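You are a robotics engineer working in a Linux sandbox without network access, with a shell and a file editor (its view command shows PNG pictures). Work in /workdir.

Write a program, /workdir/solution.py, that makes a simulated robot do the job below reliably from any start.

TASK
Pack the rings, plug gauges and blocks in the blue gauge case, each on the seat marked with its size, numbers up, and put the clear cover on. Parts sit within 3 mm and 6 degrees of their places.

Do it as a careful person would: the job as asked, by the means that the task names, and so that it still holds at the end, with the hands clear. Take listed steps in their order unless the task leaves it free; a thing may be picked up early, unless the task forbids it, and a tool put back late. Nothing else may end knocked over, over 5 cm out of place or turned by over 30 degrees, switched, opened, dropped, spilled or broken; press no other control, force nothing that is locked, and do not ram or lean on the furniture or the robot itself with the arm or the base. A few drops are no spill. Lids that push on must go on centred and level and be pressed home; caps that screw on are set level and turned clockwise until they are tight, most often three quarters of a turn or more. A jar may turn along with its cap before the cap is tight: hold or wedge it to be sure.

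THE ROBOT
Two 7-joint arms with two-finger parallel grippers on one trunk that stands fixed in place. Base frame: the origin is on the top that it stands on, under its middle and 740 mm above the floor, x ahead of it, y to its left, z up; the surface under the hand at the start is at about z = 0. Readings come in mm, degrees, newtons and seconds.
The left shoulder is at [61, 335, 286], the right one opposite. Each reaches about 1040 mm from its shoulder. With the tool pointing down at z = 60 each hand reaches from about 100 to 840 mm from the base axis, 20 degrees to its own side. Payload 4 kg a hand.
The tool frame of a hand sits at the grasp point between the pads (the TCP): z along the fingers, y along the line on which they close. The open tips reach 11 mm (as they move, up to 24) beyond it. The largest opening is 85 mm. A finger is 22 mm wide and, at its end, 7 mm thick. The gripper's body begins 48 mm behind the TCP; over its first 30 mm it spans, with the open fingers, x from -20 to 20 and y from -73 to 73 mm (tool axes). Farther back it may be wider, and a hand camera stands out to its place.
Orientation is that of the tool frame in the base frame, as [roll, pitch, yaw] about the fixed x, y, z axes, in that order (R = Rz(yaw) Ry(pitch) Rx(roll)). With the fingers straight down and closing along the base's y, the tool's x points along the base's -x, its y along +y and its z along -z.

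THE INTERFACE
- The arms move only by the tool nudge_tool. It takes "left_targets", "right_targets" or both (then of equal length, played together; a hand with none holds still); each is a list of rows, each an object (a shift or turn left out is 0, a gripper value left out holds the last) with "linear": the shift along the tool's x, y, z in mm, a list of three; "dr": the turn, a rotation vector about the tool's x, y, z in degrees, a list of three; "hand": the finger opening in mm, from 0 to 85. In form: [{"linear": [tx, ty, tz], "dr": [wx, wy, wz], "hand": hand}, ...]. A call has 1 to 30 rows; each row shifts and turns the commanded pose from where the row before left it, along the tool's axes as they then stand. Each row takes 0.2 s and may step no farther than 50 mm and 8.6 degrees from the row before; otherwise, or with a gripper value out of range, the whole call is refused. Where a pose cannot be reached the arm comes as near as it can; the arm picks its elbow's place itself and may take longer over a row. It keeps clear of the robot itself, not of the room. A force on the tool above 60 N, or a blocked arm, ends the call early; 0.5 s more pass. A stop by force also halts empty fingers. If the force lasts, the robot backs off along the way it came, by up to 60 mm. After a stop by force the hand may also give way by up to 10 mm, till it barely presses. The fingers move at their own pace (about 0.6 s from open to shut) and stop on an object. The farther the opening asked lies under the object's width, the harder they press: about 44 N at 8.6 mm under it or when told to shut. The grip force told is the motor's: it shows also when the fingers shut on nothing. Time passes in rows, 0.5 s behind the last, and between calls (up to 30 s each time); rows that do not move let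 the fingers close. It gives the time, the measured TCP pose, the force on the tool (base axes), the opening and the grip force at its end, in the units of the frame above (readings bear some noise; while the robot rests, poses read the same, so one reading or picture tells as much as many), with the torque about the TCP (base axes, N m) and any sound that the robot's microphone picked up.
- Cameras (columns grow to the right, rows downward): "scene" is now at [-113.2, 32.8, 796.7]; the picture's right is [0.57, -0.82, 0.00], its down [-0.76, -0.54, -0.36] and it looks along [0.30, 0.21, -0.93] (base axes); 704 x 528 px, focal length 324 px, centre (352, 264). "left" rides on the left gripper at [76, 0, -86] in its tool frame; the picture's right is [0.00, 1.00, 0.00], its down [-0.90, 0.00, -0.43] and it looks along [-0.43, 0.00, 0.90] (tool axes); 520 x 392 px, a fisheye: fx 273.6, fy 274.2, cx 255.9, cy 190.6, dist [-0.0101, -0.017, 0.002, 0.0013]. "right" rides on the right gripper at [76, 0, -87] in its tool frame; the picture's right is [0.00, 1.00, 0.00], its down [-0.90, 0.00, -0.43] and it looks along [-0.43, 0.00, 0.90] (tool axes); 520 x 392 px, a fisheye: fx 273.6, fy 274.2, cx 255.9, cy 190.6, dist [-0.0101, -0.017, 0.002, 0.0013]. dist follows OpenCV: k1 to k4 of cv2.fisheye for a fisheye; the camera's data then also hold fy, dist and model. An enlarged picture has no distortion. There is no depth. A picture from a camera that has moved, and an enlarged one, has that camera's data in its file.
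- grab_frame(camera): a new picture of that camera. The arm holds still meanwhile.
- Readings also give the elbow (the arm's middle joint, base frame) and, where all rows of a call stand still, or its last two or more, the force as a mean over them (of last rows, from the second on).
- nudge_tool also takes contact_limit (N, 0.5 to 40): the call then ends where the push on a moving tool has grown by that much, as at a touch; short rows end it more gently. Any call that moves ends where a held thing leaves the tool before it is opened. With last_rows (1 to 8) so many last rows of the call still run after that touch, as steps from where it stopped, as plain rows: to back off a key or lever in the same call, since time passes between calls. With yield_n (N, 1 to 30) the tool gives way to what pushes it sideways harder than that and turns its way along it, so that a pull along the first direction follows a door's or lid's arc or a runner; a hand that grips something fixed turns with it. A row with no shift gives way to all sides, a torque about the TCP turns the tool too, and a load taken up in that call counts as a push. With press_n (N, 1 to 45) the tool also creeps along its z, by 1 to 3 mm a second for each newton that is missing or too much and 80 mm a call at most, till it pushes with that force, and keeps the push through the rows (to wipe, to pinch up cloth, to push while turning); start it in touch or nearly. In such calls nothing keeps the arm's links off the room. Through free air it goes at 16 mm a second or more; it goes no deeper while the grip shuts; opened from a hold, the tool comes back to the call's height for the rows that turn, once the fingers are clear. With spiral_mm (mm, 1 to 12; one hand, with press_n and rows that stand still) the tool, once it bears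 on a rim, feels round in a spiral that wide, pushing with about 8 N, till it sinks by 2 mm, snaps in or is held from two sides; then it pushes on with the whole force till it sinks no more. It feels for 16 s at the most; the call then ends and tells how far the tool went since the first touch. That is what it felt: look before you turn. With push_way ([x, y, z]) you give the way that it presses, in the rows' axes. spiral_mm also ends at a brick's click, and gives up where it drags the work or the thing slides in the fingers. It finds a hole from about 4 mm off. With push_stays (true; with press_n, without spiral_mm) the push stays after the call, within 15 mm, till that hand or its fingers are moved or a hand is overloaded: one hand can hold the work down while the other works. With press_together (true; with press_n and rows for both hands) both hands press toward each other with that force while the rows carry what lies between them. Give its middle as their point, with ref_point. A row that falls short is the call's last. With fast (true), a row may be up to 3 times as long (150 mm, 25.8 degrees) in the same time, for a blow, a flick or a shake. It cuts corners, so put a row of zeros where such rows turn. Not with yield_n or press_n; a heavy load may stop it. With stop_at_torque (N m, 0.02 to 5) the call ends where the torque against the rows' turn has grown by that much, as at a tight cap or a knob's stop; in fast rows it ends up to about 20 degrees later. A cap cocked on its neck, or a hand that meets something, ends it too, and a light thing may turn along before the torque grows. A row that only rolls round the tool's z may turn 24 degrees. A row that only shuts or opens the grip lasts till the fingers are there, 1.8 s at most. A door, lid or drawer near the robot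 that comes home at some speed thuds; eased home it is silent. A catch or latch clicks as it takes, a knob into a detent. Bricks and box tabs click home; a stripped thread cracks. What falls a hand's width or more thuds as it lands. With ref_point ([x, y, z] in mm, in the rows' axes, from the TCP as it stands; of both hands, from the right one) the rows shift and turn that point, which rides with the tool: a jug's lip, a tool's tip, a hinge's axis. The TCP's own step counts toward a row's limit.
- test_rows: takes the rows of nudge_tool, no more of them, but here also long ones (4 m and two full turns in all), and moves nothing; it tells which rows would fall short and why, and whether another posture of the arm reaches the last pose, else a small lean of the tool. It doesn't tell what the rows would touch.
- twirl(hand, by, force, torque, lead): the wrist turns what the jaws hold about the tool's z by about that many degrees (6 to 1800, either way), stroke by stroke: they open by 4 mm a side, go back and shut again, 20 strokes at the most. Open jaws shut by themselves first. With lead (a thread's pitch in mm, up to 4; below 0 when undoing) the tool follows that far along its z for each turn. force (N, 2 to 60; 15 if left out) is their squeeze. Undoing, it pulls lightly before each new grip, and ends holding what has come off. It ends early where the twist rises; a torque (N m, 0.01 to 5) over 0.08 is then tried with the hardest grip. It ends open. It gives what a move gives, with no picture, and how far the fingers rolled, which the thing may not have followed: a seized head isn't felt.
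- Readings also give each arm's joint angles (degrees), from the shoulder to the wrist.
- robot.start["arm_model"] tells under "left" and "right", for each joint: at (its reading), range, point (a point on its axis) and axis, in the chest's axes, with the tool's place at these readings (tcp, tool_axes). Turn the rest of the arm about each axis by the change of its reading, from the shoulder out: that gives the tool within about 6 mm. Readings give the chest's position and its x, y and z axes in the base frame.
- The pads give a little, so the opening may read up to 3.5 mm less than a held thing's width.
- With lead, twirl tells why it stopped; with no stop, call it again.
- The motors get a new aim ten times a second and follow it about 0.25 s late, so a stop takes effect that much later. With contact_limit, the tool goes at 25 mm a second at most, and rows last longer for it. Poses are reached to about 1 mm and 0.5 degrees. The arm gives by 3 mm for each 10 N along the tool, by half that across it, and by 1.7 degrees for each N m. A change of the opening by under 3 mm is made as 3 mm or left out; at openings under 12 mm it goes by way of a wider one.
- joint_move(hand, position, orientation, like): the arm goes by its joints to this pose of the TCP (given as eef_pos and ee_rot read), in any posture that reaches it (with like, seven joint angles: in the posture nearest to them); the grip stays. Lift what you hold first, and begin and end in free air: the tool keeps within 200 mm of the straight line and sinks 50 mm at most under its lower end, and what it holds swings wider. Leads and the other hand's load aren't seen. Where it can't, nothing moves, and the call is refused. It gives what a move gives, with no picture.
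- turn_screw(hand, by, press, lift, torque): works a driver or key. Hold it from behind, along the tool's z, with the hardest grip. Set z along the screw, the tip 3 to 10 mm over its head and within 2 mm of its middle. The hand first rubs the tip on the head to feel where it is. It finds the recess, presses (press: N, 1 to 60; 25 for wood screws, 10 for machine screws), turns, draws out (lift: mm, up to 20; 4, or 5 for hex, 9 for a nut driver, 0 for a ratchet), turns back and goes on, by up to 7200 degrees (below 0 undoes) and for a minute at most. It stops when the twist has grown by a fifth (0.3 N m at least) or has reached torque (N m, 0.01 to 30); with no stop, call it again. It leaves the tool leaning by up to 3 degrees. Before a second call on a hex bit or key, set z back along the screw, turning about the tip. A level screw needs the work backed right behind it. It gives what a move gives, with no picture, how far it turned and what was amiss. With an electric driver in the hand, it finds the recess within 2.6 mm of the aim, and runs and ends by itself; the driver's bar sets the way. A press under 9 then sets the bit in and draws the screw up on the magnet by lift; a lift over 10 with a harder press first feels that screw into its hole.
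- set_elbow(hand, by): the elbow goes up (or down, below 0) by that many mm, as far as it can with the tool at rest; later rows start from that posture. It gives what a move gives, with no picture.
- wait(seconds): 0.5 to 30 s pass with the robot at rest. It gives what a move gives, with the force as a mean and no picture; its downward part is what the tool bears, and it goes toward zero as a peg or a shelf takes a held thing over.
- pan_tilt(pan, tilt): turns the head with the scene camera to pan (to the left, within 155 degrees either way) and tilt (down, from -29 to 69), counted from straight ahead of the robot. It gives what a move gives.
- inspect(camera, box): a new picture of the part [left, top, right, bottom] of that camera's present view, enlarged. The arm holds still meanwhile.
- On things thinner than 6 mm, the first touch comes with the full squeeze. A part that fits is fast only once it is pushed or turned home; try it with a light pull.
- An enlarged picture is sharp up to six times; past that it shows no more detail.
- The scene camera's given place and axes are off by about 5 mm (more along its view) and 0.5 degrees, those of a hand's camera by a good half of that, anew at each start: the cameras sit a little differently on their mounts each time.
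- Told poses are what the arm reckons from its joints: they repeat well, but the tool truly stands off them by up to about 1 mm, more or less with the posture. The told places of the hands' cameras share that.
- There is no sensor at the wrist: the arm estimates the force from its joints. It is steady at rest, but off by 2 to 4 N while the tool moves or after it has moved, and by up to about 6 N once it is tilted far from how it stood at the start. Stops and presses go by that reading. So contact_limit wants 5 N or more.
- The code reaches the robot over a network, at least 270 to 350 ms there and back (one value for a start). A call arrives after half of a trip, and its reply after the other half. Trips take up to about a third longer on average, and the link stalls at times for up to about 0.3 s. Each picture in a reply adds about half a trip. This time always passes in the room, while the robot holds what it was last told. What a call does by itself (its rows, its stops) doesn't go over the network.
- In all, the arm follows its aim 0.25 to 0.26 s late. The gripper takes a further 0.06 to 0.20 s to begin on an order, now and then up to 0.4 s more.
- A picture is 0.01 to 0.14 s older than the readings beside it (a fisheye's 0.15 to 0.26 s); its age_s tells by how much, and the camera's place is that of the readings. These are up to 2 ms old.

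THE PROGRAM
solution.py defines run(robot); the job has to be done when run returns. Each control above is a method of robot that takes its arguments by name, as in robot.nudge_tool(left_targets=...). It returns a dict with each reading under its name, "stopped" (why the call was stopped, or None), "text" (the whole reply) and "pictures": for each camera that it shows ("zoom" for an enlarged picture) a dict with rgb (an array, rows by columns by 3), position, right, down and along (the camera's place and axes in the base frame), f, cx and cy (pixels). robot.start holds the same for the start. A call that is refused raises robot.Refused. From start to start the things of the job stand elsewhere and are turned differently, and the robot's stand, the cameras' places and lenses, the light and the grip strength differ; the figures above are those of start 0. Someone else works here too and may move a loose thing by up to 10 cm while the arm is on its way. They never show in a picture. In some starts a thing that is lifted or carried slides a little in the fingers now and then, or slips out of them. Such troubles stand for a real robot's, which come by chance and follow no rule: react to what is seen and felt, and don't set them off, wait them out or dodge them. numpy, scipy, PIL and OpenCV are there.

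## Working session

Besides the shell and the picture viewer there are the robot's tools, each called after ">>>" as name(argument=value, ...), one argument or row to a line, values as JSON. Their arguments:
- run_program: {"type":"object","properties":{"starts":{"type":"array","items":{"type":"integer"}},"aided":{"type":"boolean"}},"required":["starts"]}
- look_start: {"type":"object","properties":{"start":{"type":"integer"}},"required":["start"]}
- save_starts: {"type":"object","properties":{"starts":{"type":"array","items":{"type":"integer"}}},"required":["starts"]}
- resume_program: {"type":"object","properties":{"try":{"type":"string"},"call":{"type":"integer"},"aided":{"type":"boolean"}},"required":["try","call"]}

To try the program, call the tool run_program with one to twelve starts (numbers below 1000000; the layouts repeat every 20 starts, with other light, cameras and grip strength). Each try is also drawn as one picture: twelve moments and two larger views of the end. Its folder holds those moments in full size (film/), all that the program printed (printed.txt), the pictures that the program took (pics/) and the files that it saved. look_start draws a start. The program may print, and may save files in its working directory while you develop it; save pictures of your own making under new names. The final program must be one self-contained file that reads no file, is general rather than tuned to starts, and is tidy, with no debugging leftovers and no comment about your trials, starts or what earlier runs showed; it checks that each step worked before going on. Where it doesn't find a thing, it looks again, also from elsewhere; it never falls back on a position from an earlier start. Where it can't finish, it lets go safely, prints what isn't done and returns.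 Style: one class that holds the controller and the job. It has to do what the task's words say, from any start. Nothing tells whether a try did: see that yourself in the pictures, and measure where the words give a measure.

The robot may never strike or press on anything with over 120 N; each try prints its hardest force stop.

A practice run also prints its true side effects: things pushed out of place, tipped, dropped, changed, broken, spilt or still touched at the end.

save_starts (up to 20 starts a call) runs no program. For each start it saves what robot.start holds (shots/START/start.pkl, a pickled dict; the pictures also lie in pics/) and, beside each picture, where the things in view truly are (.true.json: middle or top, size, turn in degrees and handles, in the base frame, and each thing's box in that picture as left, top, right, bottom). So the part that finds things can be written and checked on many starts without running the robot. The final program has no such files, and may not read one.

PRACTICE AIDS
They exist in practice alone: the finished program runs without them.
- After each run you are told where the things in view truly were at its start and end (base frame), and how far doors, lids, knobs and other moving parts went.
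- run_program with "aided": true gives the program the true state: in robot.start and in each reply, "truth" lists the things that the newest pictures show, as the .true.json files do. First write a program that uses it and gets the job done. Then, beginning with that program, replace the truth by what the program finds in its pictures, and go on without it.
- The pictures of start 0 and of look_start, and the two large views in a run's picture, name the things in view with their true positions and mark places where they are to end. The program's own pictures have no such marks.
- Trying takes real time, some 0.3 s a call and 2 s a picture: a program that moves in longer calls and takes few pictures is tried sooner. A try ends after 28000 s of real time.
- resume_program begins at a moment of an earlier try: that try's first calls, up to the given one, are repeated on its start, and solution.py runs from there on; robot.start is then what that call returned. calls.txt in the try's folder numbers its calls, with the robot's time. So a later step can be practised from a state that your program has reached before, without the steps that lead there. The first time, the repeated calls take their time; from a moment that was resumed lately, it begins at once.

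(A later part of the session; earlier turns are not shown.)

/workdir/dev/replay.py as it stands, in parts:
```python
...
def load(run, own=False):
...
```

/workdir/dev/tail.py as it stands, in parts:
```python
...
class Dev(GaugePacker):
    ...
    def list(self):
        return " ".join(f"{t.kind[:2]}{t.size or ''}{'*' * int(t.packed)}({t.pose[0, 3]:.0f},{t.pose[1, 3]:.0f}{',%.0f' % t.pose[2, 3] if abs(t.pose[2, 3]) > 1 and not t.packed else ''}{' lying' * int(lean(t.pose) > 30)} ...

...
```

```bash
cd /workdir && ls runs | tail -30 | tr '\n' ' '; echo; grep -vE "fit |held " runs/015_start12/dev.txt | cut -c1-210 | head -90
```

```text
010_start2 011_start2 012_start2 013_start2 013_start5 013_start7 014_start10 014_start11 014_start16 014_start17 014_start18 014_start7 015_start0 015_start1 015_start12 015_start13 015_start14 015_start15 015_start19 015_start3 015_start4 015_start6 015_start8 015_start9 016_start10 016_start11 016_start15 016_start19 016_start3 016_start6 
[10 12s] survey ca(224,258) st(121,-6) bl55(380,-116) bl40(216,-88) ri25(-46,199) ri30(269,-0) ri20(292,-98) pl(-76,114) pl(-9,298) pl20(256,99) pl(280,-159) co(287,541)
[10 12s] == block 40 [216. -88.   0.]
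[23 40s] calibrated right [0.4, 0.8, -0.0] r[0.2, -0.0, -0.0] case [234.9, 249.9, 0.0] r[0.0, 0.0, 90.1] [12, 14, 17, 20]
[30 48s] lined up block 40 right tilt 15 cost 0.6 direct True [226.4 -98.6   0. ] TRUE-EST [0.6, 0.6, 0.0] tilt 0 (est 0.0) dyaw -0.6 [ 42.  25. -22. 104.  10.  68.  -6.]
[44 70s]   stopped: in row 4 (right hand): the force on the tool changed by as muc [219.9 199.6  69.3]
[45 72s]   inserted; foot-seat [ 0.4 -0.3 -0.7] seat shift [-0.4 -0.2  0. ] F [1.0, 0.1, 0.8]
[48 75s]   done True TRUE-EST [-0.7, 0.3, 0.0] tilt 0 (est 0.0) dyaw -0.2
[48 75s] == block 55 [ 392. -126.    0.]
[55 80s] lined up block 55 right tilt 0 cost 0.4 direct True [ 391.5 -126.4    0. ] TRUE-EST [1.5, 0.4, 0.0] tilt 0 (est 0.0) dyaw 0.0 [  1.  26. -42. 106.  20.  56.  71.]
[63 94s]   TRUE SLIDE [-43.  -25.5  82.2  90. ] w 0.0 [394.0, -78.0, 10.0] 90 178.0 tool [405. -26. 114.]
[63 94s] SETBACK the block slipped out of the fingers
[66 97s] recovered ca(234,250) st(129,-17) ri25(-36,188) ri30(279,-12) ri20(302,-109) pl(-65,105) pl(-9,298) pl20(267,91) pl(291,-170) co(291,541) bl55(394,-78)
[66 97s] == block 55 [394. -78.   0.]
[73 104s] lined up block 55 right tilt 0 cost 0.2 direct True [393.6 -78.3   0. ] TRUE-EST [0.4, 0.3, 0.0] tilt 90 (est 0.0) dyaw -0.1 [ 32.  23.  -7. 103.   3.  54. -42.]
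[87 126s]   inserted; foot-seat [-0.6 -0.8 -1.6] seat shift [0.2 0.6 0. ] F [-0.3, -0.1, -0.3]
[90 129s]   done True TRUE-EST [0.5, -0.3, 0.0] tilt 90 (est 0.0) dyaw -0.1
[90 129s] == plug None [ 291. -170.    0.]
[96 134s]   read 14
[98 134s] lined up plug 14 right tilt 15 cost 0.6 direct True [ 290.3 -170.     0. ] TRUE-EST [0.7, 1.0, 0.0] tilt 0 (est 0.0) [ 21.  21. -16. 104.   4.  70.  -9.]
[112 158s]   inserted; foot-seat [ 0.1  0.6 -0.3] seat shift [-0.2 -0.4  0. ] F [-0.4, 0.0, 2.6]
[115 162s]   done True TRUE-EST [0.5, 0.2, 0.0] tilt 0 (est 0.0)
[115 162s] == plug None [-65. 100.   0.]
[116 162s]   test: right hand would fall short: row 1 (row 1: the arm would meet the other arm; short by 206.0 mm and 0.0 degrees; another posture of the arm reaches the last pose)
[121 168s]   read 17
[123 168s]   test: right hand would fall short: row 1 (row 1: the arm would meet the other arm; short by 225.0 mm and 36.0 degrees; another posture of the arm reaches the last pose)
[123 168s] lined up plug 17 right tilt 15 cost 0.8 direct True [-67. 105.   0.] TRUE-EST [0.0, -0.0, 0.0] tilt 0 (est 0.0) [ 84.  39. -24.  76.   5.  79. -46.]
[137 193s]   inserted; foot-seat [ 0.6  0.2 -0.2] seat shift [ 0.1  0.1 -0. ] F [-0.4, -0.2, 3.1]
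[140 196s]   done True TRUE-EST [0.6, 0.1, 0.0] tilt 0 (est 0.0)
[140 196s] == plug 20 [265.  87.   0.]
[146 201s]   read 20
[148 201s] lined up plug 20 right tilt 15 cost 2.0 direct True [267.1  89.3   0. ] TRUE-EST [-0.1, 0.7, 0.0] tilt 0 (est 0.0) [ 46.  39. -15.  74.  -0.  79. -44.]
[154 214s] SETBACK the plug slipped out of the fingers
[157 217s] recovered ca(234,250) st(130,-15) ri25(-37,189) ri30(279,-10) ri20(302,-109) pl(2,286) co(291,541) pl20(275,93)
[157 217s] == plug 20 [275.  93.   0.]
[163 221s]   read 20
[165 221s] lined up plug 20 right tilt 15 cost 2.0 direct True [275.   92.5   0. ] TRUE-EST [-0.0, 0.5, 0.0] tilt 0 (est 0.0) [ 45.  41. -16.  70.  -0.  81. -44.]
[179 246s]   inserted; foot-seat [ 0.7  0.4 -0.5] seat shift [ 0.2 -0.4  0. ] F [-0.9, 0.8, 2.0]
[182 249s]   done True TRUE-EST [0.6, 0.5, 0.0] tilt 0 (est 0.0)
[182 249s] == plug None [  3. 286.   0.]
[183 249s]   test: right hand would fall short: row 1 (row 1: the arm would meet the other arm; short by 192.0 mm and 86.0 degrees; another posture of the arm reaches the last pose)
[184 249s]   test: right hand would fall short: row 1 (row 1: the arm would meet the robot's body; short by 53.0 mm and 27.0 degrees; another posture of the arm reaches the last pose)
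[187 253s] REFUSED joint_move it found no way there; nothing moved
[188 253s]   test: right hand would fall short: row 1 (row 1: the arm would meet the other arm; short by 215.0 mm and 109.0 degrees; another posture of the arm reaches the last pose)
[189 253s]   test: right hand would fall short: row 1 (row 1: joint 7 at its end (1 is at the shoulder); short by 79.0 mm and 65.0 degrees; another posture of the arm reaches the last pose)
[192 257s] REFUSED joint_move it found no way there; nothing moved
[193 257s]   test: right hand would fall short: row 1 (row 1: the arm would meet the other arm; short by 218.0 mm and 98.0 degrees; another posture of the arm reaches the last pose)
[194 257s]   test: right hand would fall short: row 1 (row 1: joint 7 at its end (1 is at the shoulder); short by 79.0 mm and 65.0 degrees; another posture of the arm reaches the last pose)
[197 261s] REFUSED joint_move it found no way there; nothing moved
[198 261s]   test: right hand would fall short: row 1 (row 1: the arm would meet the other arm; short by 224.0 mm and 78.0 degrees; another posture of the arm reaches the last pose)
[202 266s] REFUSED joint_move it found no way there; nothing moved
[203 266s]   test: right hand would fall short: row 1 (row 1: the arm would meet the other arm; short by 225.0 mm and 92.0 degrees; another posture of the arm reaches the last pose)
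[207 270s] REFUSED joint_move it found no way there; nothing moved
[208 270s]   test: right hand would fall short: row 1 (row 1: the arm would meet the other arm; short by 223.0 mm and 104.0 degrees; another posture of the arm reaches the last pose)
[209 270s]   test: right hand would fall short: row 1 (row 1: the arm would meet the robot's body; short by 60.0 mm and 27.0 degrees; another posture of the arm reaches the last pose)
[212 275s] REFUSED joint_move it found no way there; nothing moved
[224 303s] calibrated left [-2.6, 1.3, -6.8] r[0.2, -0.2, -0.0] case [235.3, 250.1, 0.0] r[0.0, 0.0, 89.7] [12, 14, 17, 20]
[225 303s]   test: left hand would fall short: row 1 (row 1: joint 4 at its end (1 is at the shoulder); short by 222.0 mm and 38.0 degrees; another posture of the arm reaches the last pose)
[229 317s]   joint_move [136.  33.  -0. 112.  -1.  80.  -1.] [133.  30.  -4. 111.   0.  84.  -3.]
[233 318s]   read 12
[235 318s]   test: left hand would fall short: row 1 (row 1: the arm would meet the robot's body; short by 219.0 mm and 61.0 degrees; another posture of the arm reaches the last pose)
[235 318s] lined up plug 12 left tilt 45 cost 3.3 direct True [  2.7 285.6   0. ] TRUE-EST [-2.7, 2.4, 0.0] tilt 0 (est 0.0) [133.  33.  -4. 112.   0.  80.  -3.]
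[242 331s]   test: left hand would fall short: row 2, 3, 4, 5 (row 2: the arm would meet the robot's body; short by 100.0 mm and 8.0 degrees; another posture of the arm reaches the last pose)
[243 331s]   test: left hand would fall short: row 2, 3, 4, 5 (row 2: the arm would meet the robot's body; short by 102.0 mm and 9.0 degrees; another posture of the arm reaches the last pose)
[246 334s] REFUSED joint_move it found no way there; nothing moved
[247 334s]   test: left hand would fall short: row 1, 2, 3, 4 (row 1: the arm would meet the robot's body; short by 116.0 mm and 14.0 degrees; another posture of the arm reaches the last pose)
[248 334s]   test: left hand would fall short: row 1, 2, 3, 4 (row 1: the arm would meet the robot's body; short by 116.0 mm and 14.0 degrees; another posture of the arm reaches the last pose)
[251 336s] REFUSED joint_move it found no way there; nothing moved
[252 336s]   test: left hand would fall short: row 1, 2, 3, 4, 5 (row 1: the arm would meet the robot's body; short by 81.0 mm and 12.0 degrees; another posture of the arm reaches the last pose)
[253 336s]   test: left hand would fall short: row 1, 2, 3, 4, 5 (row 1: the arm would meet the robot's body; short by 81.0 mm and 12.0 degrees; another posture of the arm reaches the last pose)
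[256 339s] REFUSED joint_move it found no way there; nothing moved
[257 339s]   test: left hand would fall short: row 1, 2, 3, 4, 5 (row 1: the arm would meet the robot's body; short by 83.0 mm and 15.0 degrees; another posture of the arm reaches the last pose)
[258 339s]   test: left hand would fall short: row 1, 2, 3, 4, 5 (row 1: the arm would meet the robot's body; short by 83.0 mm and 15.0 degrees; another posture of the arm reaches the last pose)
[261 341s] REFUSED joint_move it found no way there; nothing moved
[262 341s]   test: left hand would fall short: row 1, 2, 3, 4, 5 (row 1: the arm would meet the robot's body; short by 85.0 mm and 18.0 degrees; another posture of the arm reaches the last pose)
[263 341s]   test: left hand would fall short: row 1, 2, 3, 4, 5 (row 1: the arm would meet the robot's body; short by 85.0 mm and 18.0 degrees; another posture of the arm reaches the last pose)
[266 344s] REFUSED joint_move it found no way there; nothing moved
[269 346s] REFUSED joint_move it found no way there; nothing moved
[270 346s]   test: left hand would fall short: row 7 (row 7: the arm would meet the robot's body; short by 63.0 mm and 0.0 degrees; another posture of the arm reaches the last pose)
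[273 348s] REFUSED joint_move it found no way there; nothing moved
[276 350s] REFUSED joint_move it found no way there; nothing moved
[279 352s] REFUSED joint_move it found no way there; nothing moved
[282 354s] REFUSED joint_move it found no way there; nothing moved
[282 354s] SETBACK found no place to set the plug down
[282 354s] recovered ca(235,250) st(130,-15) ri25(-36,190) ri30(279,-10) ri20(302,-109) co(291,541) bl55(357,186)
[283 354s]   test: left hand would fall short: row 2, 3, 4, 5, 6 (row 2: the arm would meet the robot's body; short by 30.0 mm and 32.0 degrees; another posture of the arm reaches the last pose)
[286 357s] REFUSED joint_move it found no way there; nothing moved
[289 359s] REFUSED joint_move it found no way there; nothing moved
[292 361s] REFUSED joint_move it found no way there; nothing moved
[295 363s] REFUSED joint_move it found no way there; nothing moved
[298 365s] REFUSED joint_move it found no way there; nothing moved
```

```bash
cd /workdir && grep -vE "fit |held " runs/015_start12/dev.txt | cut -c1-200 | sed -n '91,140p' | grep -v REFUSED; python3 - <<'E'
import pickle,numpy as np
log=pickle.load(open('/workdir/runs/015_start12/log.pkl','rb'))
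for i in list(range(235,252))+list(range(296,312)):
    n,a,r=log[i]
    if isinstance(r,str): print(i,n,np.round(a.get('position',0)),np.round(a.get('like',0)),r[:50]); continue
    if 'left_eef_pos' in r: print(i,n,r['left_eef_pos'],r['left_ee_rot'],np.round(r['left_joint angles']))
    else: print(i,n,r['text'][:120])
E
```

```text
[298 365s] recovered ca(235,250) st(130,-15) ri25(-36,190) ri30(279,-10) ri20(302,-109) co(291,541) bl55(357,186)
[311 381s]   TRUE SLIDE [-0.7 -0.7  1.   6. ] w 16.7 [399.0, -2.0, 46.0] 6 103.0 tool [392.   0.  72.]
[314 386s] == ring 25 [-36. 190.   0.]
[319 396s]   joint_move [140.  27.   2. 112.   5.  70.   8.] [137.  23.  -2. 109.   6.  78.   8.]
[324 398s]   test: left hand would fall short: row 1 (row 1: the arm would meet the robot's body; short by 341.0 mm and 99.0 degrees; another posture of the arm reaches the last pose)
[324 398s] lined up ring 25 left tilt 30 cost 1.6 direct True [-35.5 189.5   0. ] TRUE-EST [-0.5, -0.5, 0.0] tilt 0 (est 0.0) [137.  27.  -3. 112.   7.  71.   6.]
[339 419s]   joint_move [ 55.  22.   9. 125.  20.  56.  29.] [118.  -0.   4. 133.  24.  70.  37.]
[339 419s]   SOUND ['heard: thud']
[341 422s]   TRUE SLIDE [133.5 172.8  56.9   0. ] w 0.0 [107.0, 159.0, 8.0] 0 -50.0 tool [280. 239. 141.]
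[341 422s] SETBACK the ring slipped out of the fingers
[344 425s] recovered ca(235,250) st(130,-15) ri30(279,-10) ri20(302,-109) co(291,541) pl12(400,0) pl20(617,-37,9 lying)
[344 425s] == plug 20 [617. -37.   9.]
[349 431s] SETBACK the plug is no longer where it was
[352 434s] recovered ca(235,250) st(130,-15) ri30(279,-10) ri20(302,-109) co(291,541) pl12(400,0)
[352 434s] == ring 30 [279. -10.   0.]
[354 434s]   test: left hand would fall short: row 1 (row 1: joint 6, 7 at its end (1 is at the shoulder); short by 188.0 mm and 80.0 degrees; another posture of the arm reaches the last pose)
[359 441s] lined up ring 30 left tilt 15 cost 0.6 direct True [279.4 -10.    0. ] TRUE-EST [-0.4, 0.0, 0.0] tilt 0 (est 0.0) [ 74.  38.  28.  84. -14.  77.  15.]
[373 464s]   inserted; foot-seat [ 0.3  0.  -0. ] seat shift [-0.4  0.2  0. ] F [-0.2, 1.0, 2.7]
[376 468s]   done True TRUE-EST [-0.2, 0.4, 0.0] tilt 0 (est 0.0)
[376 468s] == ring 20 [ 302. -107.    0.]
[383 474s] lined up ring 20 left tilt 15 cost 0.5 direct True [ 303.1 -107.7    0. ] TRUE-EST [-0.1, -0.3, 0.0] tilt 0 (est 0.0) [ 72.  51.  25.  58. -17.  90.  10.]
[391 489s]   TRUE SLIDE [ 0.4 -0.2  3.2  0. ] w 43.5 [279.0, 175.0, 121.0] 0 45.0 tool [282. 174. 142.]
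[397 496s]   stopped: in row 6 (left hand): the force on the tool changed by as much [282.8 174.7  65.5]
[397 496s]   inserted; foot-seat [-0.2  0.2  0.4] seat shift [ 0.9 -0.6  0. ] F [-0.7, -0.9, 2.2]
[400 499s]   done True TRUE-EST [-0.3, 0.7, 0.0] tilt 0 (est 0.0)
[407 505s] survey ca(236,250) st(130,-14) co(291,541) pl12(395,-2) ri25(97,168) pl(151,228,36) pl(152,279,36)
[407 505s] == plug None [151. 228.  36.]
[407 505s]   NO PLAN plug 13.34060339202092
[410 516s]   NO PLAN plug 13.34060339202092
[413 525s]   NO PLAN plug 13.34060339202092
[416 534s]   NO PLAN plug 13.34060339202092
[416 534s] SETBACK no arm can take the plug where it is
[418 539s] recovered ca(236,250) st(129,-16) co(292,542) pl12(395,-2) ri25(107,159) pl(151,228,36) pl(152,279,36)
[418 539s] == plug None [152. 279.  36.]
[418 539s]   NO PLAN plug 13.587289111685687
[421 545s]   NO PLAN plug 13.587289111685687
[424 553s]   NO PLAN plug 13.587289111685687
[427 560s]   NO PLAN plug 13.587289111685687
[427 560s] SETBACK no arm can take the plug where it is
[429 564s] recovered ca(236,250) st(129,-16) co(293,542) pl12(395,-2) ri25(106,159) pl(151,228,36) pl(152,279,36)
[429 564s] == plug None [152. 279.  36.]
[429 564s]   NO PLAN plug 13.587289111685687
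[432 571s]   NO PLAN plug 13.587289111685687
[435 580s]   NO PLAN plug 13.587289111685687
[440 593s]   NO PLAN plug 13.587289111685687
235 test_rows left hand would fall short: row 1 (row 1: the arm would meet the robot's body; short by 219.0 mm and 61.0 degrees; anoth
236 nudge_tool [-26.2, 255.3, 87.4] [-179.9, 45.0, -134.9] [134.  39.  -4. 128.   1.  58.  -3.]
237 grab_frame taken
238 nudge_tool [-24.8, 263.4, 81.8] [-179.9, 45.0, -134.9] [134.  40.  -4. 130.   0.  56.  -4.]
239 nudge_tool [-5.9, 281.6, 55.9] [-179.9, 45.0, -134.9] [134.  44.  -4. 134.   1.  46.  -4.]
240 nudge_tool [-6.0, 281.5, 56.0] [-179.8, 45.0, -134.9] [134.  44.  -4. 134.   1.  46.  -4.]
241 nudge_tool [-36.2, 251.6, 108.6] [-179.9, 45.0, -134.9] [134.  36.  -4. 126.   0.  63.  -3.]
242 test_rows left hand would fall short: row 2, 3, 4, 5 (row 2: the arm would meet the robot's body; short by 100.0 mm and 8.0 degree
243 test_rows left hand would fall short: row 2, 3, 4, 5 (row 2: the arm would meet the robot's body; short by 102.0 mm and 9.0 degree
244 test_rows every row is in reach
245 nudge_tool [-36.1, 252.0, 231.1] [-179.8, 45.0, -134.9] [132.  19.  -6. 120.  -1.  86.  -4.]
246 joint_move [167. 163. 231.] [ 78.  33.   4. 114.  10.  77.  11.] it found no way there; nothing moved
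247 test_rows left hand would fall short: row 1, 2, 3, 4 (row 1: the arm would meet the robot's body; short by 116.0 mm and 14.0 degre
248 test_rows left hand would fall short: row 1, 2, 3, 4 (row 1: the arm would meet the robot's body; short by 116.0 mm and 14.0 degre
249 test_rows every row is in reach
250 nudge_tool [-36.1, 252.0, 231.0] [-179.8, 45.0, -134.9] [132.  19.  -6. 120.  -1.  86.  -4.]
251 joint_move [169. 163. 231.] [ 68.  34.   2. 112.   6.  79.   6.] it found no way there; nothing moved
296 test_rows every row is in reach
297 nudge_tool [-36.1, 252.0, 231.0] [-179.8, 45.0, -134.9] [132.  19.  -6. 120.  -1.  86.  -4.]
298 joint_move [410.   2. 231.] [ 22.  58.  -8.  63. -22.  94. -38.] it found no way there; nothing moved
299 test_rows every row is in reach
300 nudge_tool [-36.1, 252.0, 231.0] [-179.8, 45.0, -134.9] [132.  19.  -6. 120.  -1.  86.  -4.]
301 joint_move [403.   9. 231.] [ 23.  37.  11. 112. -67.  58. -38.] it found no way there; nothing moved
302 test_rows every row is in reach
303 nudge_tool [-36.1, 252.0, 231.0] [-179.8, 45.0, -134.9] [132.  19.  -6. 120.  -1.  86.  -4.]
304 joint_move [409.   5. 231.] [ 16.  53. -11.  75. -27.  82. -44.] it found no way there; nothing moved
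305 test_rows every row is in reach
306 nudge_tool [-36.1, 252.0, 231.0] [-179.8, 45.0, -134.9] [132.  19.  -6. 120.  -1.  86.  -4.]
307 joint_move [405.   8. 231.] [ 26.  42.  16. 101. -58.  71. -37.] it found no way there; nothing moved
308 test_rows every row is in reach
309 nudge_tool [389.4, 2.1, 135.3] [-179.8, 44.9, 165.0] [ 74.  29.  11. 134. 114.  31.  19.]
310 grab_frame taken
311 nudge_tool [392.2, 0.5, 71.8] [-179.7, 38.4, 164.8] [ 66.  37.   6. 132. 124.  28.  12.]
```

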